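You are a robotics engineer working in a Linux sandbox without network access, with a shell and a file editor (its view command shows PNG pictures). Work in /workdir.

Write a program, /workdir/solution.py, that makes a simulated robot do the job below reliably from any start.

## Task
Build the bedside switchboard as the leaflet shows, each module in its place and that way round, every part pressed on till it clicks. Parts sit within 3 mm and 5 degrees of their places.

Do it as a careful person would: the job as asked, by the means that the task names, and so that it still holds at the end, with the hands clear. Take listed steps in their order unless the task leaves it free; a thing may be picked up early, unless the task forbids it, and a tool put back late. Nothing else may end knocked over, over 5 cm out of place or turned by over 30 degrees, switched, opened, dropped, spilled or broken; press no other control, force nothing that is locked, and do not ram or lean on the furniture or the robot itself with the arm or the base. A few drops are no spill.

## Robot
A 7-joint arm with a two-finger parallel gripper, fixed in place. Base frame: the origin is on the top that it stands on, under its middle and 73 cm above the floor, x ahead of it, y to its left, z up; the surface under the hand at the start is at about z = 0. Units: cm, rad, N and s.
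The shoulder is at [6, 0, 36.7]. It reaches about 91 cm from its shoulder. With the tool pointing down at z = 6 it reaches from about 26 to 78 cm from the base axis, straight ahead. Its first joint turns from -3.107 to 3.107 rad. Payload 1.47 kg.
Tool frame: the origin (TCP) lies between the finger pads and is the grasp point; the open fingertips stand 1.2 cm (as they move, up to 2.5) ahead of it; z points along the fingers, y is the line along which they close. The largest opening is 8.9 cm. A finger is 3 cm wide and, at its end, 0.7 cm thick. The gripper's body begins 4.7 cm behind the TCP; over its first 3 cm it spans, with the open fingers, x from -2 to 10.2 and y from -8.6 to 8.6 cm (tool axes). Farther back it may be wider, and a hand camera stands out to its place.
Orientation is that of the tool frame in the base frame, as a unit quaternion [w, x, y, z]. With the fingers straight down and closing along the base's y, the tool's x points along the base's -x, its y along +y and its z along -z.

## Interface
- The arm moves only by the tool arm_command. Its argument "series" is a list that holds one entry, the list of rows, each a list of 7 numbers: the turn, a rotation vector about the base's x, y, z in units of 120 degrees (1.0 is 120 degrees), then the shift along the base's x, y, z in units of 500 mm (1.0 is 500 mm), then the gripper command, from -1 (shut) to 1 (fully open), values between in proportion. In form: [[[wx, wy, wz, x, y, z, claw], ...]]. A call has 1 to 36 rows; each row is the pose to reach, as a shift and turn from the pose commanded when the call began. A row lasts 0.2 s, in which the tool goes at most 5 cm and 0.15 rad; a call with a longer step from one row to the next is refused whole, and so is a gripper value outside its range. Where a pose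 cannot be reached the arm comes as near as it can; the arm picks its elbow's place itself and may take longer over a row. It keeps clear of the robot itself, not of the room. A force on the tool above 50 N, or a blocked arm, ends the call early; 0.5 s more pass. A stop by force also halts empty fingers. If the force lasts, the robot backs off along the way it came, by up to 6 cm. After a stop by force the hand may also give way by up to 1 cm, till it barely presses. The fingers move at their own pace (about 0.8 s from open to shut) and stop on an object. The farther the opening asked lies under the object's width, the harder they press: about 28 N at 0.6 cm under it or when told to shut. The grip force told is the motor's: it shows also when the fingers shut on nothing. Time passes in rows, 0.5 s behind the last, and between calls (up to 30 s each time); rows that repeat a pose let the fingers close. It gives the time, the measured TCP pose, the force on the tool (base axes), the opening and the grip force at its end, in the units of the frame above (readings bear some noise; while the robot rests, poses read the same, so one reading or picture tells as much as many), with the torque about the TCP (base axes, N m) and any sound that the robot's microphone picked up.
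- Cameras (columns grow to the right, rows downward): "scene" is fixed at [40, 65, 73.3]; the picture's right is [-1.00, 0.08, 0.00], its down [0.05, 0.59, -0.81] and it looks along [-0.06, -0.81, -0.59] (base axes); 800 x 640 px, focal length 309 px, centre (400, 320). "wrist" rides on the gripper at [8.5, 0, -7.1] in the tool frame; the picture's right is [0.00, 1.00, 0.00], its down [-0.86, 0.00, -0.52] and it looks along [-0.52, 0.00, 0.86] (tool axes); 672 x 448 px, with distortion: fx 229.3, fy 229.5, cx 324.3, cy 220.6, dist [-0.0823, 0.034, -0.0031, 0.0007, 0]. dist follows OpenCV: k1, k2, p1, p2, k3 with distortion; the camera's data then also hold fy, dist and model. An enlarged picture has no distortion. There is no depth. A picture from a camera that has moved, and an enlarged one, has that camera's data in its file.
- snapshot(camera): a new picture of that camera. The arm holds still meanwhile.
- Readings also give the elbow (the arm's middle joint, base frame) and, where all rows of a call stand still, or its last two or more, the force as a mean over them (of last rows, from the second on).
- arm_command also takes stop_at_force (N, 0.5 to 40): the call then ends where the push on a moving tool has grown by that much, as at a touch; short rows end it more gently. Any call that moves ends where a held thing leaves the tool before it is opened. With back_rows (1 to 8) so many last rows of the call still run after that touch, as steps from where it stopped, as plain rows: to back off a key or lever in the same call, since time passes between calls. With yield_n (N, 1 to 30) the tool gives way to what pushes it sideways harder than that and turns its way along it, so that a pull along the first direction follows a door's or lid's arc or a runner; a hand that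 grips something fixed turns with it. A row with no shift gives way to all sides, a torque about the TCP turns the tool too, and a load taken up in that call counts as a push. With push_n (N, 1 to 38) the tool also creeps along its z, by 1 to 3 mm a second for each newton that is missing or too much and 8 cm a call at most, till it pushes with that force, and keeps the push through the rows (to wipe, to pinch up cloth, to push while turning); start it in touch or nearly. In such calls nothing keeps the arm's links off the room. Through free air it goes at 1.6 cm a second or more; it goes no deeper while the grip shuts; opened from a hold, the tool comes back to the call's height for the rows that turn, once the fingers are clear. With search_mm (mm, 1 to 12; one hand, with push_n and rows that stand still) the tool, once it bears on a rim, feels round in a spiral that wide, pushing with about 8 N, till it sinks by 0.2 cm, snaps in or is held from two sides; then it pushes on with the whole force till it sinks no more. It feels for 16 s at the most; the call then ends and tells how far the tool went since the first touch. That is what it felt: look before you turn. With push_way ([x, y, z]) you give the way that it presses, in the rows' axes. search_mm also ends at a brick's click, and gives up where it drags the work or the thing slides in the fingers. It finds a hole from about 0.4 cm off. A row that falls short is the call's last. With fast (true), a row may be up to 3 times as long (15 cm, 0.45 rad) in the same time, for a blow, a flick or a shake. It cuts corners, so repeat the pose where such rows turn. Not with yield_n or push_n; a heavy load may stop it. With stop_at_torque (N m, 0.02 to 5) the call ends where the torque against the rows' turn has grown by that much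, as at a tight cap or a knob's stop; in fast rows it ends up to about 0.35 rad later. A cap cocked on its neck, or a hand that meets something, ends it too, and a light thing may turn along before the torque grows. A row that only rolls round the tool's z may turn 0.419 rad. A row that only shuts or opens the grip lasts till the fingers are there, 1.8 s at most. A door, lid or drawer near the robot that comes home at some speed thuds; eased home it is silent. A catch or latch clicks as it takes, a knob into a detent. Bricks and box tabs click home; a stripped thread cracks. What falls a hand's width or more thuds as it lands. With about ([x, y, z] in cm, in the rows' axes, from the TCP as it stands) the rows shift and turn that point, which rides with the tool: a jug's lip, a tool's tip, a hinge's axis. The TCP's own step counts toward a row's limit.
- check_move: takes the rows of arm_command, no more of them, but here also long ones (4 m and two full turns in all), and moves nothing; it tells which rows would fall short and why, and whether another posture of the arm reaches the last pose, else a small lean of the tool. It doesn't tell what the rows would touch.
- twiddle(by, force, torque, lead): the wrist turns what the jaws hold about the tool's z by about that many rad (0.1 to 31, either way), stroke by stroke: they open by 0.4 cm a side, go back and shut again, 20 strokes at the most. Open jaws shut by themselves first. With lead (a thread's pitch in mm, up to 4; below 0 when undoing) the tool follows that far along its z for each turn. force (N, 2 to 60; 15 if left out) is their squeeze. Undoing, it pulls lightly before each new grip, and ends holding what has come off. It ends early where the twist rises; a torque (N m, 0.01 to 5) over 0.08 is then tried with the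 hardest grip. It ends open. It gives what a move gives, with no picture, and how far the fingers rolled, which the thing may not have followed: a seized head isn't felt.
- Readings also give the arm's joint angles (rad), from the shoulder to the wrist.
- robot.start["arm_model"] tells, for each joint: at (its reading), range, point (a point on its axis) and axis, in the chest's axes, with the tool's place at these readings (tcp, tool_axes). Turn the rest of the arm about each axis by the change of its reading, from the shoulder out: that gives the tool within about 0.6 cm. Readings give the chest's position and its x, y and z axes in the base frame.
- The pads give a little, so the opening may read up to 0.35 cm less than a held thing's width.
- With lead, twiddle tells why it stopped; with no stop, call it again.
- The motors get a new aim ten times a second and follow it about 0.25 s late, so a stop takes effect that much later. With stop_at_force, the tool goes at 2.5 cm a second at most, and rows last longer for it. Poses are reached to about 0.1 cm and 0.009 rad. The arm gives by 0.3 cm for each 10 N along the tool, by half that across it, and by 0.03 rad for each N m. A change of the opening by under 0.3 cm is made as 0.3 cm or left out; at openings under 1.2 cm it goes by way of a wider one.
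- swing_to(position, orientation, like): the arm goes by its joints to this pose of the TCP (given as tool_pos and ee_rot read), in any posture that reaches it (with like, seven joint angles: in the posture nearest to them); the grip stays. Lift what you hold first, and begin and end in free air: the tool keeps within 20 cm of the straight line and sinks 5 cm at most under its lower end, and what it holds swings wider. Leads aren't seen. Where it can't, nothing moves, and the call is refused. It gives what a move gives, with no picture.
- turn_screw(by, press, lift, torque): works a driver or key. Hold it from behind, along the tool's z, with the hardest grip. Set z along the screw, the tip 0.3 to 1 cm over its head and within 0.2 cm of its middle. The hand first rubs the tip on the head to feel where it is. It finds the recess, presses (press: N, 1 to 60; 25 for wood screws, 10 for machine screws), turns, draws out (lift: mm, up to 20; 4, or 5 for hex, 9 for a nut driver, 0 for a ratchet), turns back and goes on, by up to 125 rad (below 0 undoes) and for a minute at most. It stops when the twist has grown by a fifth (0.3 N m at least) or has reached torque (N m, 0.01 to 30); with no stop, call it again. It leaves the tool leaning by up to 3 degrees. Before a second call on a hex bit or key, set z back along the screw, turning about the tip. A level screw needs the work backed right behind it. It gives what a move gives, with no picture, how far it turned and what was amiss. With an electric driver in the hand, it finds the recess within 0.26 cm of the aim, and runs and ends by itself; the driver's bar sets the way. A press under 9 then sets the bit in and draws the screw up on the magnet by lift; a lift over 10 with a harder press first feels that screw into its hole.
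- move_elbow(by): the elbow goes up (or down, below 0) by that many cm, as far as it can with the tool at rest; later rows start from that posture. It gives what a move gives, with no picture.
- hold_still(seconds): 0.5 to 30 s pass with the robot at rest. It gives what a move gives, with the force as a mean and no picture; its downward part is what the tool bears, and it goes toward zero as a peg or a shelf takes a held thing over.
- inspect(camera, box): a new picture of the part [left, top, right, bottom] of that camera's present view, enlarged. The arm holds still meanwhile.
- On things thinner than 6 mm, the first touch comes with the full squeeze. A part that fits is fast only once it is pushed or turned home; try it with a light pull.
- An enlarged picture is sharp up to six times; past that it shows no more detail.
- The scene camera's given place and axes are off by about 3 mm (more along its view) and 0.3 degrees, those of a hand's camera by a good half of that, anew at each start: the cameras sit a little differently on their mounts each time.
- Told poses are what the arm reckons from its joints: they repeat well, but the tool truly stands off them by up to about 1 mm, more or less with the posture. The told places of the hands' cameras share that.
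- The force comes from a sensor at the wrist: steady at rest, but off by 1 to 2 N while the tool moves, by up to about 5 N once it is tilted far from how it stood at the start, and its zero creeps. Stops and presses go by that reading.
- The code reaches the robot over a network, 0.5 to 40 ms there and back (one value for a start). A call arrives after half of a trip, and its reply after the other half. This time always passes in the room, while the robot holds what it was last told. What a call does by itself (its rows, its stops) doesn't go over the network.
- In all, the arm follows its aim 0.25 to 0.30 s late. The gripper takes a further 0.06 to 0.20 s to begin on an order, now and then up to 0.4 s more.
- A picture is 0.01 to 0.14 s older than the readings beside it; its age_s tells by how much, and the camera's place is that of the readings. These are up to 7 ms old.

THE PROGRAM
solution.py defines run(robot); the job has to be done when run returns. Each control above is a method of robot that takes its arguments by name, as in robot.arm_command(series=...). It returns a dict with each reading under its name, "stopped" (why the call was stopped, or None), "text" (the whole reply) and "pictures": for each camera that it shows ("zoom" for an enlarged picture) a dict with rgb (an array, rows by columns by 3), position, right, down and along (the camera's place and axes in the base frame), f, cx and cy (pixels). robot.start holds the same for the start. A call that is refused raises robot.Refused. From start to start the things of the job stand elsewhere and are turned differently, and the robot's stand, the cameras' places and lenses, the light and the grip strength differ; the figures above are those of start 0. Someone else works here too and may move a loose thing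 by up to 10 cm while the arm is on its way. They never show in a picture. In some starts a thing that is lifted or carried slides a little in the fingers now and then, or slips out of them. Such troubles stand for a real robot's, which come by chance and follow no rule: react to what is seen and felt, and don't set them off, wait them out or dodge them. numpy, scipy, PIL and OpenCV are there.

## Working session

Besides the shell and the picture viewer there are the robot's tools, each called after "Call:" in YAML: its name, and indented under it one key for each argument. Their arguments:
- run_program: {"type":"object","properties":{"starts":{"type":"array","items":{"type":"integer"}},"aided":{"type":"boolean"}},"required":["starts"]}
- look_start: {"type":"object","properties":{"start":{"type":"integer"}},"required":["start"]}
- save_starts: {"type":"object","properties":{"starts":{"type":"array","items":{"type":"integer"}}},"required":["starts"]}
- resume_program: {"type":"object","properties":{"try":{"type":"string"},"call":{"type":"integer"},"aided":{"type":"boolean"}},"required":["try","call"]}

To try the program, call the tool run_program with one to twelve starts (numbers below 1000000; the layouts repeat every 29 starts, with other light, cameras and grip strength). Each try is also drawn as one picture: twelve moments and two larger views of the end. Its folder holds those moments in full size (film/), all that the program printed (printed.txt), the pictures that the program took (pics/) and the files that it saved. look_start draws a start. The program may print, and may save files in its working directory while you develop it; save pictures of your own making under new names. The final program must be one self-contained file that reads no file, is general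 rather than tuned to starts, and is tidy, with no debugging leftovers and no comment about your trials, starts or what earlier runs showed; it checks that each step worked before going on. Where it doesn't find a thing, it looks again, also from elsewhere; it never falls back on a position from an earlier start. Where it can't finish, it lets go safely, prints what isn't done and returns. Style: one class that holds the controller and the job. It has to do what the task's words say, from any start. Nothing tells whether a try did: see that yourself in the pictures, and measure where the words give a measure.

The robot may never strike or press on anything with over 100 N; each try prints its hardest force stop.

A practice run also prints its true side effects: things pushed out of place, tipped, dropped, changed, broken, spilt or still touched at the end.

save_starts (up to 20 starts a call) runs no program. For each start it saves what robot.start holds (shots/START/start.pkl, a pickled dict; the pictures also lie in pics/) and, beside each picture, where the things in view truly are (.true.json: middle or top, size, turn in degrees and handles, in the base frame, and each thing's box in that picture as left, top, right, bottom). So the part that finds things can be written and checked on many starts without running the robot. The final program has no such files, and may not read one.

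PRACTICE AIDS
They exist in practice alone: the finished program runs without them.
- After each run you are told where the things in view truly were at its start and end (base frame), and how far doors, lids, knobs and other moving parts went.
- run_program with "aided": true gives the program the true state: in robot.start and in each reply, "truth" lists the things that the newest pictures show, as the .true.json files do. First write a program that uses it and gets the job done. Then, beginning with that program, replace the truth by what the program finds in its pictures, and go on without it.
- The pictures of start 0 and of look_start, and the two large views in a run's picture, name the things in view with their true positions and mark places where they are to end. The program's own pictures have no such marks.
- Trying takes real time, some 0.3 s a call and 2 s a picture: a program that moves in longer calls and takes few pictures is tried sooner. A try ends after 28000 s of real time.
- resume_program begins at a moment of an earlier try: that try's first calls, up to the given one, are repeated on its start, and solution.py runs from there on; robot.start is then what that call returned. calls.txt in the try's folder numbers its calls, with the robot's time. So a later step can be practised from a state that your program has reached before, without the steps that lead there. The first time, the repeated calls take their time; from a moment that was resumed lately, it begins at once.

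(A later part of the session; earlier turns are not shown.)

```bash
cd /workdir; sed -n '735,1060p' runs/027_start96/log.txt | grep -v "photo\|<look\|view_from_above" | cut -c1-150 | head -150
```

```text
== step 10 charger call 608 cpu 250
   seat [0. 0. 0.] 0.0 
612 1315.1 grip<rake<rearrange  [ 0.01 -0.   21.02] w 0.0 F [-0.7 -0.1 -0.2]   
613 1320.9 <genexpr><travel<rake  [-43.11  -9.71   8.81] w 0.0 F [-0.2  0.3 -0.3]   
614 1322.1 <genexpr><travel<rake  [-38.75 -14.01   5.35] w 0.0 F [-0.3 -0.2 -0.1]   
615 1324.8 approach<rake<rearrange {'stop_at_force': 6} [-35.76 -17.04   2.8 ] w 0.0 F [-0.6  0.2  0.1]   
616 1329.7 rake<rearrange<<genexpr> {'stop_at_force': 8} [-40.75 -22.04   2.88] w 0.0 F [-0.4  0.  -0.2]   
617 1331.2 withdraw<rake<rearrange  [-43.79 -18.99   5.5 ] w 0.0 F [-0.5 -0.2 -0.3]   
   on work []
   missing ['charger']
   confirm cover [27.   -2.5   2.42] up 1.00 m 0.87 moved [-0.01  0.01  0.  ] True 
   confirm blank [-11.98  13.48   3.35] up 1.00 m 0.76 moved [-0.03 -0.01 -0.  ] True 
   confirm knob [  3.22 -13.32   2.45] up 1.00 m 0.73 moved [0.05 0.02 0.  ] True 
   stock cover [27.   -2.5   2.42] up 1.00 m 0.87
   stock blank [-11.98  13.48   3.35] up 1.00 m 0.76
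   stock knob [  3.22 -13.32   2.45] up 1.00 m 0.73
   stock knob [ 30.02 -29.89   0.75] up 1.00 m 0.63
   stock charger [-34.82 -17.68   1.07] up 0.04 m 0.61
   missing []
660 1406.6 grip<rake<rearrange  [42.46 -5.64 27.62] w 0.0 F [-0.4  0.1 -0.3]   
661 1409.2 <genexpr><travel<rake  [ 5.35  4.4  33.55] w 0.0 F [ 0.   0.  -0.1]   
662 1412.1 <genexpr><travel<rake  [-42.36 -14.83   5.45] w 0.0 F [-0.1 -0.1 -0.2]   
663 1414.8 approach<rake<rearrange {'stop_at_force': 6} [-39.3  -17.89   2.95] w 0.0 F [-0.2 -0.4 -0.3]   
664 1417.1 rake<rearrange<<genexpr> {'stop_at_force': 8} [-37.47 -16.07   2.95] w 0.0 F [-0.3  0.  -0.5]   
665 1418.7 withdraw<rake<rearrange  [-40.56 -12.97   5.63] w 0.0 F [-0.4 -0.1  0. ]   
   on work []
   missing ['charger']
   confirm cover [27.02 -2.49  2.42] up 1.00 m 0.87 moved [ 0.02 -0.01  0.  ] True 
   confirm blank [-11.96  13.46   3.35] up 1.00 m 0.76 moved [-0.   -0.02 -0.  ] True 
   confirm knob [  3.22 -13.29   2.45] up 1.00 m 0.76 moved [0.03 0.02 0.  ] True 
   stock cover [27.02 -2.49  2.42] up 1.00 m 0.87
   stock blank [-11.96  13.46   3.35] up 1.00 m 0.76
   stock knob [  3.22 -13.29   2.45] up 1.00 m 0.76
   stock knob [ 30.02 -29.89   0.75] up 1.00 m 0.63
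   stock charger [-30.96 -15.28   2.01] up -0.69 m 0.58
   missing []
   stock charger [-27.41 -15.31   1.84] up -0.68 m 0.59
   missing []
!!  the charger can't be reached
== step 10 charger call 711 cpu 335
   on work []
   stock charger [-26.22 -15.     2.38] up -0.93 m 0.68
   missing []
!!  the charger can't be reached
== step 10 charger call 717 cpu 357
   on work []
   missing ['charger']
   confirm cover [27.02 -2.5   2.42] up 1.00 m 0.88 moved [-0.   -0.01  0.  ] True 
   confirm blank [-11.98  13.46   3.35] up 1.00 m 0.77 moved [-0.01  0.01 -0.  ] True 
   confirm knob [  3.21 -13.31   2.45] up 1.00 m 0.72 moved [-0.02 -0.   -0.  ] True 
   stock cover [27.02 -2.5   2.42] up 1.00 m 0.88
   stock blank [-11.98  13.46   3.35] up 1.00 m 0.77
   stock knob [  3.21 -13.31   2.45] up 1.00 m 0.72
   stock knob [ 30.02 -29.89   0.75] up 1.00 m 0.63
   stock charger [-38.09 -19.22   1.07] up 0.04 m 0.57
   missing []
764 1595.2 grip<pick<rearrange  [42.61 -4.85 27.75] w 5.4 F [-0.7 -0.1 -0.3]   
765 1597.8 <genexpr><travel<pick  [ 5.31  4.91 35.52] w 5.4 F [-0.5 -0.1 -0.4]   
766 1600.8 <genexpr><travel<pick  [-42.01 -15.3    7.04] w 5.4 F [-0.1 -0.1 -0.1]   
   confirm charger [-38.09 -19.22   1.07] up 0.04 m 0.26 moved [0. 0. 0.] False 
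!!  the charger is no longer where it was
768 1602.7 withdraw<recover  [-44.29 -12.93  11.  ] w 5.4 F [-0.1 -0.2 -0.1]   
== step 10 charger call 768 cpu 372
   on work []
   missing ['charger']
   confirm cover [27.01 -2.5   2.42] up 1.00 m 0.87 moved [-0.    0.01 -0.  ] True 
   confirm blank [-11.97  13.46   3.35] up 1.00 m 0.75 moved [ 0.01 -0.01 -0.  ] True 
   confirm knob [  3.21 -13.29   2.45] up 1.00 m 0.76 moved [0.01 0.01 0.  ] True 
   stock cover [27.01 -2.5   2.42] up 1.00 m 0.87
   stock blank [-11.97  13.46   3.35] up 1.00 m 0.75
   stock knob [  3.21 -13.29   2.45] up 1.00 m 0.76
   stock knob [ 30.02 -29.89   0.75] up 1.00 m 0.63
   stock charger [-29.42 -15.3    2.  ] up 0.65 m 0.67
   missing []
!!  the charger can't be reached
== step 10 charger call 816 cpu 404
   on work []
   missing ['charger']
   confirm cover [27.01 -2.49  2.42] up 1.00 m 0.88 moved [0.   0.01 0.  ] True 
   confirm blank [-11.98  13.46   3.35] up 1.00 m 0.79 moved [-0.01  0.   -0.  ] True 
   confirm knob [  3.22 -13.31   2.45] up 1.00 m 0.73 moved [-0.01 -0.02  0.  ] True 
   stock cover [27.01 -2.49  2.42] up 1.00 m 0.88
   stock blank [-11.98  13.46   3.35] up 1.00 m 0.79
   stock knob [  3.22 -13.31   2.45] up 1.00 m 0.73
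   stock knob [ 30.02 -29.89   0.75] up 1.00 m 0.63
   stock charger [-30.96 -11.26   3.35] up 1.00 m 0.55
   missing []
856 1751.5 grip<pick<rearrange  [39.32 -0.81 29.34] w 5.88 F [-0.2 -0.3 -0.4]   
857 1754.1 <genexpr><travel<pick  [ 5.18  4.14 35.04] w 5.88 F [-0.1  0.  -0.3]   
858 1758.3 <genexpr><travel<pick  [-35.62  -6.85   7.3 ] w 5.88 F [-0.3 -0.4 -0.5]   
   confirm charger [-30.96 -11.26   3.35] up 1.00 m 0.37 moved [0. 0. 0.] False 
!!  the charger is no longer where it was
== step 10 charger call 859 cpu 414
```

```bash
cd /workdir; sed -n '1,71p' runs/027_start96/log.txt | grep -v "<look" | cut -c1-150 | tail -52; grep -n "stock\|confirm" runs/026_start67/log.txt | head -18; cat src/20_vision.py | sed -n 1,270p
```

```text
1 1.4 find_site  [ 33.26 -13.73  36.79] w 8.88 F [ 0.3 -0.4 -0.2]   
4 photo find_site [86, 0, 514, 378]
6 photo views_of<survey [241, 0, 509, 251]
7 photo views_of<survey [133, 85, 402, 348]
9 photo views_of<survey [297, 92, 514, 287]
10 photo views_of<survey [152, 101, 372, 349]
12 photo views_of<survey [16, 0, 408, 249]
13 photo views_of<survey [245, 84, 445, 287]
15 photo views_of<survey [301, 0, 489, 245]
16 photo views_of<survey [21, 33, 339, 295]
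20 photo views_of<survey [218, 146, 449, 331]
21 photo views_of<survey [152, 0, 435, 209]
23 photo views_of<survey [185, 153, 396, 304]
24 photo views_of<survey [196, 0, 468, 190]
26 photo views_of<survey [190, 0, 591, 204]
27 photo views_of<survey [221, 142, 439, 297]
29 photo views_of<survey [133, 90, 352, 285]
30 photo views_of<survey [275, 100, 494, 349]
32 photo views_of<survey [197, 144, 429, 331]
33 photo views_of<survey [213, 0, 498, 209]
35 photo views_of<survey [112, 44, 348, 250]
36 photo views_of<survey [266, 0, 572, 242]
38 photo views_of<survey [117, 144, 430, 378]
39 photo views_of<survey [212, 53, 432, 209]
41 photo views_of<survey [229, 149, 450, 308]
42 photo views_of<survey [162, 0, 445, 200]
   confirm grid [-38.66  -2.82   2.31] up 1.00 m 0.86 moved [-0.  0.  0.] True 
   confirm cover [27.01 -2.51  2.42] up 1.00 m 0.88 moved [-0.  0. -0.] True 
   stock grid [-38.66  -2.82   2.31] up 1.00 m 0.86
   stock cover [27.01 -2.51  2.42] up 1.00 m 0.88
   stock blank [-11.96  13.5    3.35] up 1.00 m 0.82
   stock dimmer [-14.08   6.6    2.77] up 0.04 m 0.80
   stock switch [42.64 12.55  2.  ] up 0.31 m 0.77
   stock indicator [-41.93  10.74   2.29] up -0.21 m 0.77
   stock switch [ 4.92 15.13  2.77] up 0.04 m 0.77
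   stock switch [-36.87  16.61   2.77] up 0.04 m 0.76
   stock fan [-17.98  13.51   3.35] up 1.00 m 0.75
   stock switch [-6.08 13.51  3.35] up 1.00 m 0.74
   stock red [33.11 20.68  1.95] up -1.00 m 0.69
   stock charger [-35.94 -21.53   1.65] up 1.00 m 0.69
   stock knob [  3.23 -13.28   2.45] up 1.00 m 0.77
   stock knob [-19.02 -15.44   0.9 ] up 0.00 m 0.59
   stock socket [20.62  9.93  3.35] up 1.00 m 0.76
   missing []
44 photo views_of<search [217, 51, 441, 280]
46 photo views_of<search [236, 57, 426, 260]
48 photo views_of<search [215, 74, 387, 266]
50 photo views_of<search [227, 49, 414, 237]
   stock knob [-19.03 -15.32   0.9 ] up 0.00 m 0.72
   missing []
== step 0 grid call 50 cpu 53
41:   confirm grid [-38.7   -2.78   2.29] up 1.00 m 0.86 moved [ 0.01 -0.01  0.  ] True err [ 0.07  0.05 -0.11] tilt 0/0 yaw -29/-28.0
42:   confirm cover [27.01 -2.48  2.46] up 1.00 m 0.89 moved [ 0. -0. -0.] True err [ 0.07  0.02 -0.04] tilt 1/0 yaw -45/-45.0
43:   stock grid [-38.7   -2.78   2.29] up 1.00 m 0.86
44:   stock cover [27.01 -2.48  2.46] up 1.00 m 0.89
45:   stock blank [-12.01  13.52   3.35] up 1.00 m 0.82
46:   stock switch [-6.05 13.54  3.35] up 1.00 m 0.81
47:   stock charger [-23.97  13.46   3.35] up 1.00 m 0.81
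48:   stock dimmer [-14.14   6.63   2.77] up 0.04 m 0.81
49:   stock switch [ 4.92 15.17  2.77] up 0.04 m 0.79
50:   stock switch [42.7  12.55  2.11] up 0.28 m 0.78
51:   stock fan [-17.99  13.5    3.35] up 1.00 m 0.77
52:   stock switch [-36.85  16.64   2.77] up 0.04 m 0.74
53:   stock indicator [-41.9   10.76   2.41] up -0.29 m 0.72
54:   stock red [33.19 20.69  1.95] up -1.00 m 0.70
55:   stock knob [  3.18 -13.3    2.45] up 1.00 m 0.85
56:   stock knob [-19.11 -15.25   0.9 ] up 0.00 m 0.80
57:   stock socket [20.61  9.91  3.35] up 1.00 m 0.79
79:   stock knob [-18.38 -15.22   0.9 ] up -0.00 m 0.73


# ---------------------------------------------------------------------------------- seeing

TONES = np.array([[1 / 3, 1, 0], [1 / 3, -1, 1], [1 / 3, 0, -1]], np.float32)
CONTRAST = np.array([1, 2, 2], np.float32)
LEVEL = (1, 1, 0.001, 0.0003, 0.0003, 0.3)
SURE = 0.64


def view_of(picture, mount, in_front):
    """A picture with its camera. Its tones are brightness, red over green and green over blue, as logs."""
    told = np.eye(4)
    told[:3] = np.column_stack([picture[key] for key in ("right", "down", "along", "position")])
    tones = np.log(cv2.GaussianBlur(picture["rgb"].astype(np.float32), (0, 0), 0.8) + 8) @ TONES
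    return SimpleNamespace(told=told, pose=told @ mount, f=picture["f"], tones=tones, in_front=in_front,
                           centre=np.array([picture["cx"], picture["cy"]]) - 0.5)


def project(view, points):
    """The points' pixels, and whether they lie in the picture."""
    rays = (points - view.pose[:3, 3]) @ view.pose[:3, :3]
    pixels = rays[..., :2] / np.maximum(rays[..., 2:], 0.5) * view.f + view.centre
    return pixels, (rays[..., 2] > 2) & (pixels > 2).all(-1) & (pixels < np.array(view.tones.shape[1::-1]) - 3).all(-1)


def sample(image, pixels):
    flat = pixels.reshape(-1, 2).astype(np.float32)
    padded = np.concatenate([flat, np.zeros((512 - len(flat) % 512, 2), np.float32)]).reshape(-1, 512, 2)
    values = cv2.remap(image, padded, None, cv2.INTER_LINEAR, borderMode=cv2.BORDER_REPLICATE)
    return values.reshape((-1,) + image.shape[2:])[:len(flat)].reshape(pixels.shape[:-1] + image.shape[2:])


def in_sight(view, points, others):
    """The points' pixels, and whether neither the hand nor other blocks hide them."""
    pixels, seen = project(view, points)
    if seen.any():
        eye, middle = view.pose[:3, 3], points[seen].mean(0)
        spread = np.linalg.norm(points[seen] - middle, axis=1).max()
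        screens = np.concatenate([view.in_front, others])
        share = np.linspace(0, 1, 25)[:, None]
        near = distance(middle + share * (eye - middle), screens) < (1 - share) * spread + np.linalg.norm(eye - middle) / 48
        seen[seen] = ~hidden(points[seen], eye, screens[near.any(0)])
    return pixels, seen


def edges_in_view(form, T, view, others):
    """The places and directions of the shape's edge marks that the camera sees, and which have a bright side."""
    place, first, second, extra = form.marks.transpose(1, 0, 2)
    eye = at(inverse(T), view.pose[:3, 3])
    a, b = ((eye - place) * first).sum(1), ((eye - place) * second).sum(1)
    both = (a > 0) & (b > 0)
    shown = ((a > 0) != (b > 0)) | (both & (extra[:, 1] > 0))
    if len(form.blocks) > 1:
        shown[shown] = ~hidden((place + 0.02 * (first + second))[shown], eye, form.blocks)
    share = np.where(both, 0.5, (a > 0) != (a + b > 0))[:, None]
    points = carry(T, (place - extra[:, :1] * (share * second + (1 - share) * first))[shown])
    seen = in_sight(view, points, others)[1]
    return points[seen], unit(np.cross(first, second))[shown][seen] @ T[:3, :3].T, extra[shown][seen, 2:] > 0


def edge_equations(form, T, views, others, reach):
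    """Normal equations that draw the shape (first six) and the camera's mount (last six) onto the pictures' edges.

    Also gives the share of the marks that lie on an edge already.
    """
    H, g, hits, count = np.zeros((12, 12)), np.zeros(12), 0, 1e-9
    for view in views:
        points, ways, bright = edges_in_view(form, T, view, others)
        if len(points) < 8:
            continue
        R = view.pose[:3, :3]
        rays, pixels = (points - view.pose[:3, 3]) @ R, project(view, points)[0]
        along = unit(project(view, points + 0.01 * ways)[0] - pixels)
        across = along[:, ::-1] * [1, -1]
        grain = np.median(rays[:, 2]) / view.f
        pace = max(1.0, reach / grain / 14)
        last = int(max(reach / grain / pace, 2)) + 2
        offsets = np.arange(-last, last + 1) * pace
        strip = pixels[:, None, None] + across[:, None, None] * offsets[:, None, None] \
            + along[:, None, None] * (np.linspace(-0.12, 0.12, 5)[:, None] / grain)
        profile = sample(view.tones, strip).mean(2) * CONTRAST
        slope = np.linalg.norm(profile[:, 2:] - profile[:, :-2], axis=2)
        inner = slope[:, 1:-1]
        peak = (inner >= slope[:, :-2]) & (inner >= slope[:, 2:]) & ~(bright & (profile[:, 3:-1, 0] > profile[:, 1:-3, 0]))
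        best = (peak * inner / (inner + 0.3) * np.exp(-(offsets[2:-2] / offsets[-2]) ** 2)).argmax(1)
        rows = np.arange(len(best))
        left, top, right = slope[rows, best], slope[rows, best + 1], slope[rows, best + 2]
        error = (offsets[best + 2] + 0.5 * pace * (left - right) / np.minimum(left - 2 * top + right, -1e-6)) * grain
        clear = np.clip((top - 0.03) / 0.07, 0, 1) * peak[rows, best]
        noise = np.hypot(0.7 * grain, 0.025)
        weight = clear / (1 + (error / max(noise, reach / 2.5)) ** 2) ** 2 / noise ** 2 / 4
        normal = np.column_stack([across, -(across * rays[:, :2]).sum(1) / rays[:, 2]])
        J = np.hstack([normal @ R.T, np.cross(points - T[:3, 3], normal @ R.T), -normal, -np.cross(rays, normal)])
        H += J.T @ (J * weight[:, None])
        g += J.T @ (weight * error)
        hits += (clear * np.exp(-0.5 * (error / (1.5 * noise)) ** 2)).sum()
        count += len(points)
    return H, g, hits / max(count, 25)


def nudged(T, change):
    """The pose shifted, and turned about its own origin."""
    out = turn(change[3:]) @ T
    out[:3, 3] = T[:3, 3] + change[:3]
    return out


def fit(form, T, views, others, reaches=(0.5, 0.35, 0.25, 0.15, 0.1), slack=(1, 1, 1, 0.3, 0.3, 0.3), axes=np.eye(3)):
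    """The pose near T at which the shape's edges lie on the pictures', and how well they do.

    The slack tells how far off T may be, in shift along and turn about the axes.
    """
    both = np.kron(np.eye(2), axes)
    prior, start, match = both @ np.diag(1 / np.square(slack)) @ both.T, T, 0
    for reach in reaches:
        H, g, match = edge_equations(form, T, views, others, reach)
        gone = np.concatenate([(T - start)[:3, 3], rotation_vector(T @ inverse(start))])
        T = nudged(T, np.linalg.solve(H[:6, :6] + prior, g[:6] - prior @ gone))
    return T, match


def calibrate(parts, views):
    """How the camera truly sits on its mount, from large parts seen in several views. Corrects views and parts."""
    mount, nothing = np.eye(4), blocks()
    prior = np.diag(1 / np.square([0.15, 0.15, 0.2, 0.004, 0.004, 0.004])) * 10
    for reach in (0.4, 0.3, 0.2, 0.15, 0.12, 0.1):
        A, b = prior.copy(), -prior @ np.concatenate([mount[:3, 3], rotation_vector(mount)])
        systems = [edge_equations(SHAPES[part.kind], part.pose, views, nothing, reach)[:2] for part in parts]
        for H, g in systems:
            link = np.linalg.solve(H[:6, :6] + np.eye(6), H[:6, 6:]).T
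            A += H[6:, 6:] - link @ H[:6, 6:]
            b += g[6:] - link @ g[:6]
        change = np.linalg.solve(A, b)
        mount = mount @ shift(change[:3]) @ turn(change[3:])
        for part, (H, g) in zip(parts, systems):
            part.pose = nudged(part.pose, np.linalg.solve(H[:6, :6] + np.eye(6), g[:6] - H[:6, 6:] @ change))
        for view in views:
            view.pose = view.told @ mount
    return mount


def tones_at(points, views, others):
    """The tones that each view shows at the points; not a number where it doesn't see them."""
    tones = np.full((len(views),) + points.shape, np.nan)
    for row, view in zip(tones, views):
        pixels, seen = in_sight(view, points, others)
        row[seen] = sample(view.tones, pixels[seen])
    return tones


def usual(tones):
    """The median of the tones that were seen, or None."""
    tones = tones.reshape(-1, 3)
    tones = tones[np.isfinite(tones[:, 0])]
    return np.median(tones, 0) if len(tones) else None


def flat_guesses(form, floor, views, frame, span, count=4):
    """Scores and poses, up to half a turn, at which a shape that is level in a frame matches the pictures best."""
    cell, size = 0.35, 38
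    xs, ys = np.arange(span[0], span[1], cell), np.arange(span[2], span[3], cell)
    marks = form.marks[form.marks[:, 2, 2] > 0.5]
    marks = marks[marks[:, 0, 2] == marks[0, 0, 2]]
    points = carry(frame, lattice(xs, ys, [floor + marks[0, 0, 2]])).reshape(len(xs), len(ys), 3)
    field, seen = np.zeros((len(xs), len(ys), 2), np.float32), np.full((len(xs), len(ys), 1), 0.5, np.float32)
    for view in views:
        pixels, inside = project(view, points)
        dx, dy = np.gradient(sample(cv2.blur(view.tones, (3, 3)), pixels) * CONTRAST, axis=(0, 1))
        lines = np.stack([(dx * dx - dy * dy).sum(2), (2 * dx * dy).sum(2)], 2)
        field += inside[..., None] * lines / ((dx * dx + dy * dy).sum(2, keepdims=True) + 0.006)
        seen += inside[..., None]
    field = cv2.copyMakeBorder(cv2.GaussianBlur(field / seen, (0, 0), 0.6), *[size] * 4, cv2.BORDER_CONSTANT)
    yaws, scores = np.arange(0, np.pi, np.pi / 72), []
    for yaw in yaws:
        i, j = np.rint(carry(spin(Z, yaw), marks[:, 0])[:, :2] / cell + size).astype(int).T
        angle = 2 * (np.arctan2(marks[:, 1, 1], marks[:, 1, 0]) + yaw)
        template = np.zeros((2 * size + 1, 2 * size + 1, 2), np.float32)
        template[i, j] = np.column_stack([np.cos(angle), np.sin(angle)])
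        scores.append(cv2.matchTemplate(field, template, cv2.TM_CCORR))
    score, yaw, guesses = np.max(scores, 0), yaws[np.argmax(scores, 0)], []
    for _ in range(count):
        i, j = np.unravel_index(score.argmax(), score.shape)
        guesses.append((score[i, j], frame @ shift([xs[i], ys[j], floor]) @ spin(Z, yaw[i, j])))
        score[max(i - 3, 0):i + 4, max(j - 3, 0):j + 4] = -np.inf
    return guesses


def find_case(views, span, count):
    """The case's pose, or None: a rim with a bright floor inside, darker all round, and a red post in a corner."""
    form, nothing, best = SHAPES["case"], blocks(), (0.3, None)
    for _, guess in flat_guesses(form, BOARD_TOP, views, np.eye(4), span, count):
        for T in (guess, guess @ spin(Z, np.pi)):
            T, match = fit(form, T, views, nothing, (0.8, 0.5, 0.4, 0.3), (1, 1, 0.02, 0.002, 0.002, 0.1))
            spots = lattice([-6, 0, 6], [-4, 0, 4], [4.8]), lattice([-13, 13], [-6, 0, 6], [0]), np.array([[-9.2, 6.7, 5.6]])
            inside, outside, post = [usual(tones_at(carry(T, points), views, nothing)) for points in spots]
            if all(tone is not None for tone in (inside, outside, post)) and match > best[0] and post[1] - inside[1] > 0.4 \
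                    and inside[0] - inside[2] > outside[0] - outside[2] + 0.3:
                best = match, T
    return best[1]


def find_leaflet(views, site):
    """The room that the leaflet takes up in the site; if it isn't made out, all that it might."""
    form, board = SHAPES["leaflet"], placed(site, ROOM[1:2])
    T, match = max((fit(form, T, views, board, (0.8, 0.6, 0.4, 0.3, 0.2), (1, 1, 0.01, 0.002, 0.002, 0.04))
                    for T in site @ shift(lattice(np.arange(-12, 12, 0.8), [19.4, 20.4], [0])) @ LEANING), key=lambda found: found[1])
    return placed(inverse(site) @ T, form.blocks) if match > 0.35 else UNKNOWN_LEAFLET


def leaning_frames(site, work):
    """Frames whose floors touch the work from above and at a slant from all sides."""
    points = carry(inverse(site), corners(work))
    about, slant = np.vstack([[0, 0], lattice(np.arange(16) * np.pi / 8, np.arange(1, 8) * 0.11)]).T
    turns = spin(Z, about) @ spin(Y, slant) @ spin(Z, -about)
    heights = turns[:, :3, 2] @ points.T
    touching = heights > heights.max(1, keepdims=True) - 0.1
    return site @ shift(touching @ points / touching.sum(1, keepdims=True)) @ turns


def find_plate(kind, views, site, span, work):
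    """The grid or the cover as a part, or None. It may lie on the ground, on the work or against it."""
    form, best = SHAPES[kind], new_part(kind, None, 0.45)
    near_work = span[0] < 15 and span[1] > -15
    on_ground = [(floor, site, span) for floor in (0.3, 3.2)]
    on_work = [(floor, site, (-9, 9, -9, 9)) for floor in (6, 7, 8)] \
        + [(-0.4, frame, (-13, 13, -13, 13)) for frame in leaning_frames(site, work)]
    for planes in ([(BOARD_TOP, site, span)], on_ground, on_work if near_work else []):
        guesses = [guess for floor, frame, area in planes for guess in flat_guesses(form, floor, views, frame, area, 3)]
        for _, guess in sorted(guesses, key=lambda found: -found[0])[:6]:
            for T in (guess, guess @ spin(Z, np.pi))[:2 if kind == "grid" else 1]:
                T, match = fit(form, T, views, blocks(), (0.8, 0.6, 0.4, 0.3, 0.2, 0.15))
                best = new_part(kind, T, match) if match > best.match else best
        if best.match > 0.62:
            break
    return None if best.pose is None else best


def ramp(values, low, high):
    return np.clip((values - low) / (high - low), 0, 1)


def standing_out(view, white, known):
    """For each pixel: how unlike the brown board and table it is, how dark, and whether it misses the known blocks."""
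    light, red, yellow = np.moveaxis(view.tones - white.astype(np.float32), 2, 0)
    brown = light[::4, ::4][(red + yellow)[::4, ::4] > 0.18]
    light = light - (np.percentile(brown, 60) if brown.size else -0.7)
    unlike = np.maximum.reduce([ramp(red + yellow, 0.18, 0.11), ramp(yellow - 1.6 * red, 0.04, 0.075), ramp(red, 0.35, 0.45)])
    height, width = light.shape
    pixels = lattice(np.arange(3, height, 7), np.arange(3, width, 7))[:, ::-1]
    ends = carry(view.pose, 150 * np.column_stack([(pixels - view.centre) / view.f, np.ones(len(pixels))]))
    free = ~hidden(ends, view.pose[:3, 3], np.concatenate([known, view.in_front])).reshape(len(range(3, height, 7)), -1)
    free = cv2.resize(free.astype(np.float32), (width, height)) > 0.9
    return np.dstack([unlike, ramp(light, -0.25, -0.6) * ramp(red, 0.4, 0.3), free]).astype(np.float32)


CELL, KERNEL, STRAY = 0.4, 8, 3


def carve(views, white, site, span, known):
    """Cells of the span: their places, how surely something fills them, and how dark that is."""
    axes = [np.arange(low, high, CELL) for low, high in np.reshape(span, (3, 2))]
    cells = lattice(*axes)
    above = (cells[:, 2] > ground(cells)) & (cells[:, 2] < 6.5)
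    points = carry(site, cells[above]).astype(np.float32)
    least, sums, count = np.ones(len(points)), np.zeros((len(points), 2)), np.zeros(len(points))
    for view in views:
        pixels, inside = project(view, points)
        values = sample(standing_out(view, white, known), pixels[inside])
        inside[inside] = telling = values[:, 2] > 0.5
```

```bash
cd /workdir; cat src/20_vision.py | sed -n 270,530p
```

```text
        inside[inside] = telling = values[:, 2] > 0.5
        least[inside] = np.minimum(least[inside], values[telling, 0])
        sums[inside] += values[telling, :2]
        count[inside] += 1
    mean = sums / np.maximum(count, 1)[:, None]
    filled = (0.55 * least + 0.45 * mean[:, 0]) * np.minimum(count / 2, 1)
    carved, size = np.zeros((2, len(cells)), np.float32), [len(axis) for axis in axes]
    carved[:, above] = filled, filled * mean[:, 1]
    return cells.reshape(size + [3]), carved.reshape([2] + size)


@cache
def templates(kind):
    """A small part's turns about its middle, for each the weights of the cells round it, and how unlikely it is."""
    if kind == "knob":
        angles = np.concatenate([[[0, 0, 0]], lattice(np.arange(8) * np.pi / 8, [0], [np.pi / 2])])
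    else:
        angles = np.concatenate([lattice(np.arange(12) * np.pi / 12, [0, -0.3, 0.3, -0.65, 0.65], np.arange(16) * np.pi / 8),
                                 lattice(np.arange(24) * np.pi / 12, [np.pi / 2], [0])])
    turns = spin(Z, angles[:, 0]) @ spin(X, angles[:, 1]) @ spin(Y, angles[:, 2]) @ shift(-middle_of(kind))
    cells, solid = lattice(*[np.arange(-KERNEL, KERNEL + 1) * CELL] * 3), SHAPES[kind].blocks[:2]
    weights = np.zeros((len(turns), 2, len(cells)), np.float32)
    for weight, T in zip(weights, turns):
        depth = distance(carry(inverse(T), cells), solid)
        inside = ramp(depth, 0.2, -0.2)
        beside = ramp(depth.min(1), 0, 0.4) * ramp(depth.min(1), 1.1, 0.7) * ramp(cells[:, 2], 1.0, 0.0)
        weight[0] = inside.max(1) - 0.8 * beside
        weight[1] = inside @ ([-1] if kind == "knob" else [0.25, -0.4])
        weight /= np.sqrt(inside.max(1).sum())
    leaning = np.abs(np.sin(2 * angles[:, 1:])).sum(1) > 0.1
    return turns, weights.reshape(len(turns), -1) / np.sqrt(inside.max(1).sum()), leaning


def ground(points):
    """The height of the board or table under points of the site."""
    return BOARD_TOP * (np.abs(points[..., :2] - ROOM[1, 0, :2]) < ROOM[1, 4, :2]).all(-1)


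def settled(kind, T, site):
    """The pose in which a part comes to lie flat on the ground from the pose T."""
    if kind == "knob":
        T, ups = T @ spin(Z, np.arctan2(T[2, 1], T[2, 0])), np.array([Z, -Z, X])
    else:
        ups = unit(np.array([Z, -Z, X + 0.045 * Z, 0.045 * Z - X, Y + 0.11 * Z, 0.11 * Z - Y]))
    up, middle = T[:3, :3] @ ups[(ups @ T[2, :3]).argmax()], at(T, middle_of(kind))
    flat = shift(middle) @ turn(unit(np.cross(up, Z)) * np.arccos(min(up[2], 1))) @ shift(-middle) @ T
    points = carry(inverse(site), corners(placed(flat, SHAPES[kind].blocks)))
    return shift((ground(points) - points[:, 2]).max() * Z) @ flat


def rested(kind, T, site):
    """The pose T made to lie flat on the ground, if it nearly does."""
    flat = settled(kind, T, site)
    floor = ground(carry(inverse(site), corners(placed(flat, SHAPES[kind].blocks))))
    leeway = 0.25 if kind == "knob" or floor.min() == floor.max() else 0.08
    near = np.linalg.norm(at(flat - T, middle_of(kind))) < 0.3 and kind not in PLATES
    turned = flat[:3, 2] @ T[:3, 2] if kind == "knob" else flat[2, :3] @ T[2, :3]
    return flat if near and turned > np.cos(leeway) else T


def small_guesses(kind, cells, patch, count):
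    """The poses in the site at which a part rests on the ground and suits the carved patch best, and their scores.

    The cells are the places that its middle may take.
    """
    turns, weights, leaning = templates(kind)
    windows = np.lib.stride_tricks.sliding_window_view(patch, (2,) + (2 * KERNEL + 1,) * 3).reshape(-1, weights.shape[1])
    scores = (weights @ windows.T).reshape(len(turns), -1, cells.shape[2])
    places = cells[:, :, 0].reshape(-1, 3)
    points = carry(turns, corners(SHAPES[kind].blocks))[:, None] + places[:, None]
    floor = ground(points)
    rise = (floor - points[..., 2]).max(2)
    level = np.clip(np.rint(rise / CELL).astype(int), 0, cells.shape[2] - 1)
    scores = np.take_along_axis(scores, level[..., None], 2)[..., 0] - (floor.min(2) == floor.max(2)) * leaning[:, None]
    i, j = np.unravel_index(np.argsort(-scores, None)[:count], scores.shape)
    return shift(places[j] + rise[i, j, None] * Z) @ turns[i], scores[i, j]


def rough_match(form, poses, views, floor=-1):
    """For many poses at once: how far the shape's edges above a floor run along the pictures' edges, within a few mm."""
    place, first, second, extra = form.marks[::2].astype(np.float32).transpose(1, 0, 2)
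    poses = poses.astype(np.float32)
    points, ways = carry(poses, place), unit(np.cross(first, second)) @ poses[:, :3, :3].transpose(0, 2, 1)
    total, count = np.zeros(len(poses)), np.ones(len(poses))
    for view in views:
        pixels, inside = project(view, points)
        if inside.mean() < 0.5:
            continue
        low, high = pixels[inside].min(0).astype(int), pixels[inside].max(0).astype(int) + 3
        tones = view.tones[low[1]:high[1], low[0]:high[0]] * CONTRAST
        dx, dy = (cv2.Sobel(tones, -1, *order, scale=0.25) for order in ((1, 0), (0, 1)))
        lines = np.dstack([(dy * dy - dx * dx).sum(2), -2 * (dx * dy).sum(2)]) / ((dx * dx + dy * dy).sum(2, keepdims=True) + 0.004)
        blur = 0.13 * view.f / np.linalg.norm(view.pose[:3, 3] - poses[0, :3, 3])
        field = sample(cv2.GaussianBlur(lines, (0, 0), blur), pixels - low)
        sight = (inverse(poses) @ view.pose[:, 3])[:, None, :3] - place
        a, b = (sight * first).sum(2) > 0, (sight * second).sum(2) > 0
        shown = inside & (points[..., 2] > floor) & ((a != b) | (a & b & (extra[:, 1] > 0)))
        u, v = np.moveaxis(unit(project(view, points + 0.1 * ways)[0] - pixels), 2, 0)
        total += (shown * (field[..., 0] * (u * u - v * v) + field[..., 1] * 2 * u * v)).sum(1)
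        count += shown.sum(1)
    return total / count


def best_fit(kind, poses, scores, views, others, tries, floor=-1):
    """Fits a part from the most promising of many rough poses on; gives the best pose and its match."""
    form, middles, fits = SHAPES[kind], at(poses, middle_of(kind)), []
    scores = scores + np.concatenate([rough_match(form, some, views, floor) for some in np.array_split(poses, len(poses) // 5000 + 1)])
    for _ in range(tries):
        best = scores.argmax()
        fits.append(fit(form, poses[best], views, others, (0.45, 0.3, 0.25, 0.2, 0.15, 0.1)))
        alike = (poses[:, :3, 2] @ poses[best, :3, 2] > 0.92) & (np.abs(poses[:, :3, 1] @ poses[best, :3, 1]) > 0.92)
        scores[alike & (np.linalg.norm(middles - middles[best], axis=1) < 0.7)] = -np.inf
    return fit(form, max(fits, key=lambda found: found[1])[0], views, others, (0.4, 0.3, 0.2, 0.15, 0.1, 0.1))


STEPS = {"switch": (1.03, 0.02, 0.03), "indicator": (1.03, 0.02, 0.03), "blank": (0.95, 0.07, 0.19), "dimmer": (0.62, 0, -0.01),
         "fan": (0.38, -0.27, -0.35), "red": (0.17, 1.0, 0.1), "charger": (-0.15, 0.02, 0.03)}


def face_tones(T, points, normal, views, others):
    """For each view that faces them, the tones at points of one face of a part; else not a number."""
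    points, normal = carry(T, points), T[:3, :3] @ normal
    tones = tones_at(points, views, others)
    tones[[unit(view.pose[:3, 3] - points[0]) @ normal < 0.25 for view in views]] = np.nan
    return tones


def study(part, views, others):
    """Notes a part's colours, and turns its pose the right way round where its outline doesn't tell."""
    def face(xs, ys, zs, normal, T=part.pose):
        return face_tones(T, lattice(xs, ys, zs), normal, views, others).mean(1)

    def hole(z, normal):
        points = np.concatenate([np.column_stack([circle(0.62, 8), np.full(8, z)]), lattice(*[[-0.22, 0, 0.22]] * 2, [z])])
        tones = face_tones(part.pose, points, normal, views, others)
        return usual(np.median(tones[:, :8], 1) - tones[:, 8:].min(1))

    def sides(x, y, zs):
        return np.array([face([s * x], [-1.4, -0.5, 0.5, 1.4], zs, s * X) for s in (-1, 1)]
                        + [face([-0.62, 0.62], [s * y], zs, s * Y) for s in (-1, 1)])

    if part.kind == "knob":
        if sum(s * (end[0] - 0.42) for end, s in ((hole(1.5, Z), 1), (hole(0, -Z), -1)) if end is not None) > 0:
            part.pose = part.pose @ shift(1.5 * Z) @ spin(Y, np.pi)
    elif part.kind == "grid":
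        turns = part.pose @ spin(Z, np.array([0, np.pi]))
        gaps = [[usual(np.abs(face([x], [y], [1.4], Z, T) - face([0.7 * x], [0], [1.4], Z, T)))
                 for x, y in ((-9.2, 6.7), (-4.6, -2.8), (-4.6, -4.2))] for T in turns]
        if sum(b @ CONTRAST - a @ CONTRAST for a, b in zip(*gaps) if a is not None and b is not None) > 0:
            part.pose = turns[1]
    elif part.kind == "socket":
        turns = part.pose @ spin(Z, np.arange(4) * np.pi / 2)
        holes = [usual(face([0], [1.18], [3.3], Z, T) + 2 * face([-0.95, 0.95], [-0.85], [3.3], Z, T)) for T in turns]
        part.pose = turns[np.argmin([np.inf if tone is None else tone[0] for tone in holes])]
    elif part.kind != "cover":
        step = usual(sides(1.1, 2.25, [2.75]) - sides(1.0, 2.0, [0.6, 1.4]))
        top = usual(face([-0.3, 0.3], [-1.1, 1.1], [3.4], Z))
        if step is not None:
            part.step = step if part.step is None else (part.step + step) / 2
        part.top = part.top if top is None else top


def seam_of(part, view):
    """How dark the gap beside a module's rocker is, if it has one, in a picture from close by; None if it can't be seen."""
    lines = [face_tones(part.pose, lattice(side * np.arange(0.55, 1.06, 0.03), np.arange(-2, 3) * 0.7, [3.3]), Z, [view], blocks())
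             [0, :, 0].reshape(-1, 5).mean(1) for side in (-1, 1)]
    return max((np.median(line) - line.min() for line in lines if np.isfinite(line).all()), default=None)


def identify(parts, kinds, white):
    """Gives each narrow module the one of the kinds that its looks suit best."""
    costs = np.zeros((len(parts), len(kinds)))
    for (i, j), _ in np.ndenumerate(costs):
        part, kind = parts[i], kinds[j]
        if part.step is not None:
            costs[i, j] = np.linalg.norm((part.step - STEPS[kind]) * [1, 2, 2.5])
        if part.top is not None:
            costs[i, j] += 0.5 * (((part.top - white)[1:].min() > 0.33 and kind != "red") != (kind == "indicator"))
        if part.seam is not None:
            costs[i, j] = 2 * costs[i, j] + (kind == ("blank" if part.seam > 0.6 else "switch"))
        costs[i, j] += 3 * (kind in part.misfits)
    for i, j in zip(*linear_sum_assignment(costs)):
        parts[i].kind = kinds[j]


def find_small(views, white, site, span, known, wanted, least):
    """The modules and knobs in a span of the site that match at least so well. All narrow modules are called blank."""
    margin = (KERNEL + STRAY) * CELL
    span = np.concatenate([np.add(span, [-margin, margin] * 2), [0.6 - KERNEL * CELL, 4.3 + KERNEL * CELL]])
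    cells, carved = carve(views, white, site, span, grown(known, 0.2))
    found, reach = [], KERNEL + STRAY
    tried = np.pad(np.zeros(np.subtract(cells.shape[:2], 2 * reach), bool), reach, constant_values=True)
    for _ in range(3 * len(wanted) + 6):
        mass = (carved[0] * (cells[..., 2] < ground(cells) + 2.2)).sum(2) * CELL
        promise = (ndimage.gaussian_filter(mass, 1.6) - 0.8 * ndimage.gaussian_filter(mass, 6)) * ~tried
        promise += 0.5 * ndimage.gaussian_filter(mass, 3.5) * ~tried
        i, j = np.unravel_index(promise.argmax(), promise.shape)
        sure = [part.kind for part in found if part.match > SURE]
        if promise[i, j] < 0.2 or len(sure) == len(wanted):
            break
        close = slice(i - reach, i + reach + 1), slice(j - reach, j + reach + 1)
        middles = cells[close][KERNEL:-KERNEL, KERNEL:-KERNEL, KERNEL:-KERNEL]
        near = [view for view in views if project(view, at(site, middles.mean((0, 1, 2))))[1]]
        others = np.concatenate([known, placed(site, ROOM[1:2])] + [solid_of(part) for part in found])
        best = new_part(None, None, least)
        for kind, count, tries in (("blank", 900, 3), ("socket", 500, 2), ("knob", 150, 2)):
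            if sure.count(kind) < wanted.count(kind):
                guesses, scores = small_guesses(kind, middles, carved[(slice(None), *close)], count)
                if scores[0] > 0.15:
                    T, match = best_fit(kind, site @ guesses, 0.3 * scores, near, grown(others, -0.15), tries)
                    best = new_part(kind, T, match) if match > best.match else best
        if best.kind:
            found.append(best)
            carved[(slice(None), *close)] *= distance(carry(site, cells[close]), solid_of(best)).min(-1) > 0.7
        tried[i - 3:i + 4, j - 3:j + 4] = True
    found.sort(key=lambda part: -part.match)
    return [part for kind in sorted(set(wanted)) for part in [one for one in found if one.kind == kind][:wanted.count(kind)]]


def newly_there(before, after, site):
    """The middle of what has come to lie on the work between two like pictures of it, or None."""
    xs, ys = np.arange(-10.5, 10.5, 0.1), np.arange(-8, 8, 0.1)
    points = carry(site, lattice(xs, ys, [8])).reshape(len(xs), len(ys), 3)
    change = np.subtract(*[sample(view.tones, project(view, points)[0]) for view in (before, after)])
    change = np.linalg.norm((change - np.median(change, (0, 1))) * CONTRAST, axis=2)
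    patches = ndimage.label(ndimage.binary_closing(ndimage.binary_opening(change > 0.22, np.ones((4, 4))), np.ones((7, 7))))[0]
    sizes = np.bincount(patches.ravel(), minlength=2)[1:]
    if sizes.max() < 90:
        return None
    middle = points[patches == sizes.argmax() + 1].mean(0)
    sight = after.pose[:3, 3] - middle
    return middle + sight / sight[2]


def guesses_on_work(kind, middle, work, holes):
    """Poses in which a small part lies on the work near a place or dips into its holes, and how likely they are.

    All this is in the grid's frame.
    """
    def below(B):
        return (np.abs(in_blocks(level, B)[..., :2]) < B[:, 4, :2]).all(-1)

    level = lattice(*[np.arange(-60, 61) * 0.1] * 2, [0]) + middle
    heights = np.where(below(work) & ~below(holes).any(1, keepdims=True), work[:, 0, 2] + work[:, 4, 2], -3.9).max(1)
    turns, _, leaning = templates(look_of(kind))
    tilt, lean = lattice(np.arange(-8, 9), np.arange(-6, 7)).T * np.pi / 18
    turns = np.concatenate([turns, spin(X, tilt) @ spin(Y, lean) @ shift(-middle_of(kind))])
    leaning = np.concatenate([leaning, np.full(len(tilt), 10)])
    rims = lattice(*[np.linspace(-1, 1, 23)] * 3)
    rims = rims[(np.abs(rims) == 1).sum(1) > 1]
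    points = carry(turns, np.concatenate([block[0] + rims * (block[4] - 0.17) for block in SHAPES[kind].blocks]))
    cells, offsets = np.rint(points[..., :2] / 0.1 + 60).astype(int) @ [121, 1], lattice(*[np.arange(-6, 7) * 0.3] * 2, [0])
    rise = np.array([(heights[cells + round(offset @ [1210, 10, 0])] - points[..., 2]).max(1) for offset in offsets])
    poses, scores = [], []
    for stuck in (0.1, 0.6, 1.1, 1.6):
        dips = rise + stuck + points[..., 2].min(1) < 1.1
        i, j = np.nonzero((dips | ((leaning < 10) & (stuck < 0.5))) & (rise > -1))
        poses.append(shift(offsets[i] + middle * [1, 1, 0] + (rise[i, j, None] + stuck) * Z) @ turns[j])
        scores.append(-0.015 * (offsets[i] ** 2).sum(1) - 0.03 * (leaning[j] > 0) * ~dips[i, j] - 0.02 * stuck)
    return np.concatenate(poses), np.concatenate(scores)
```

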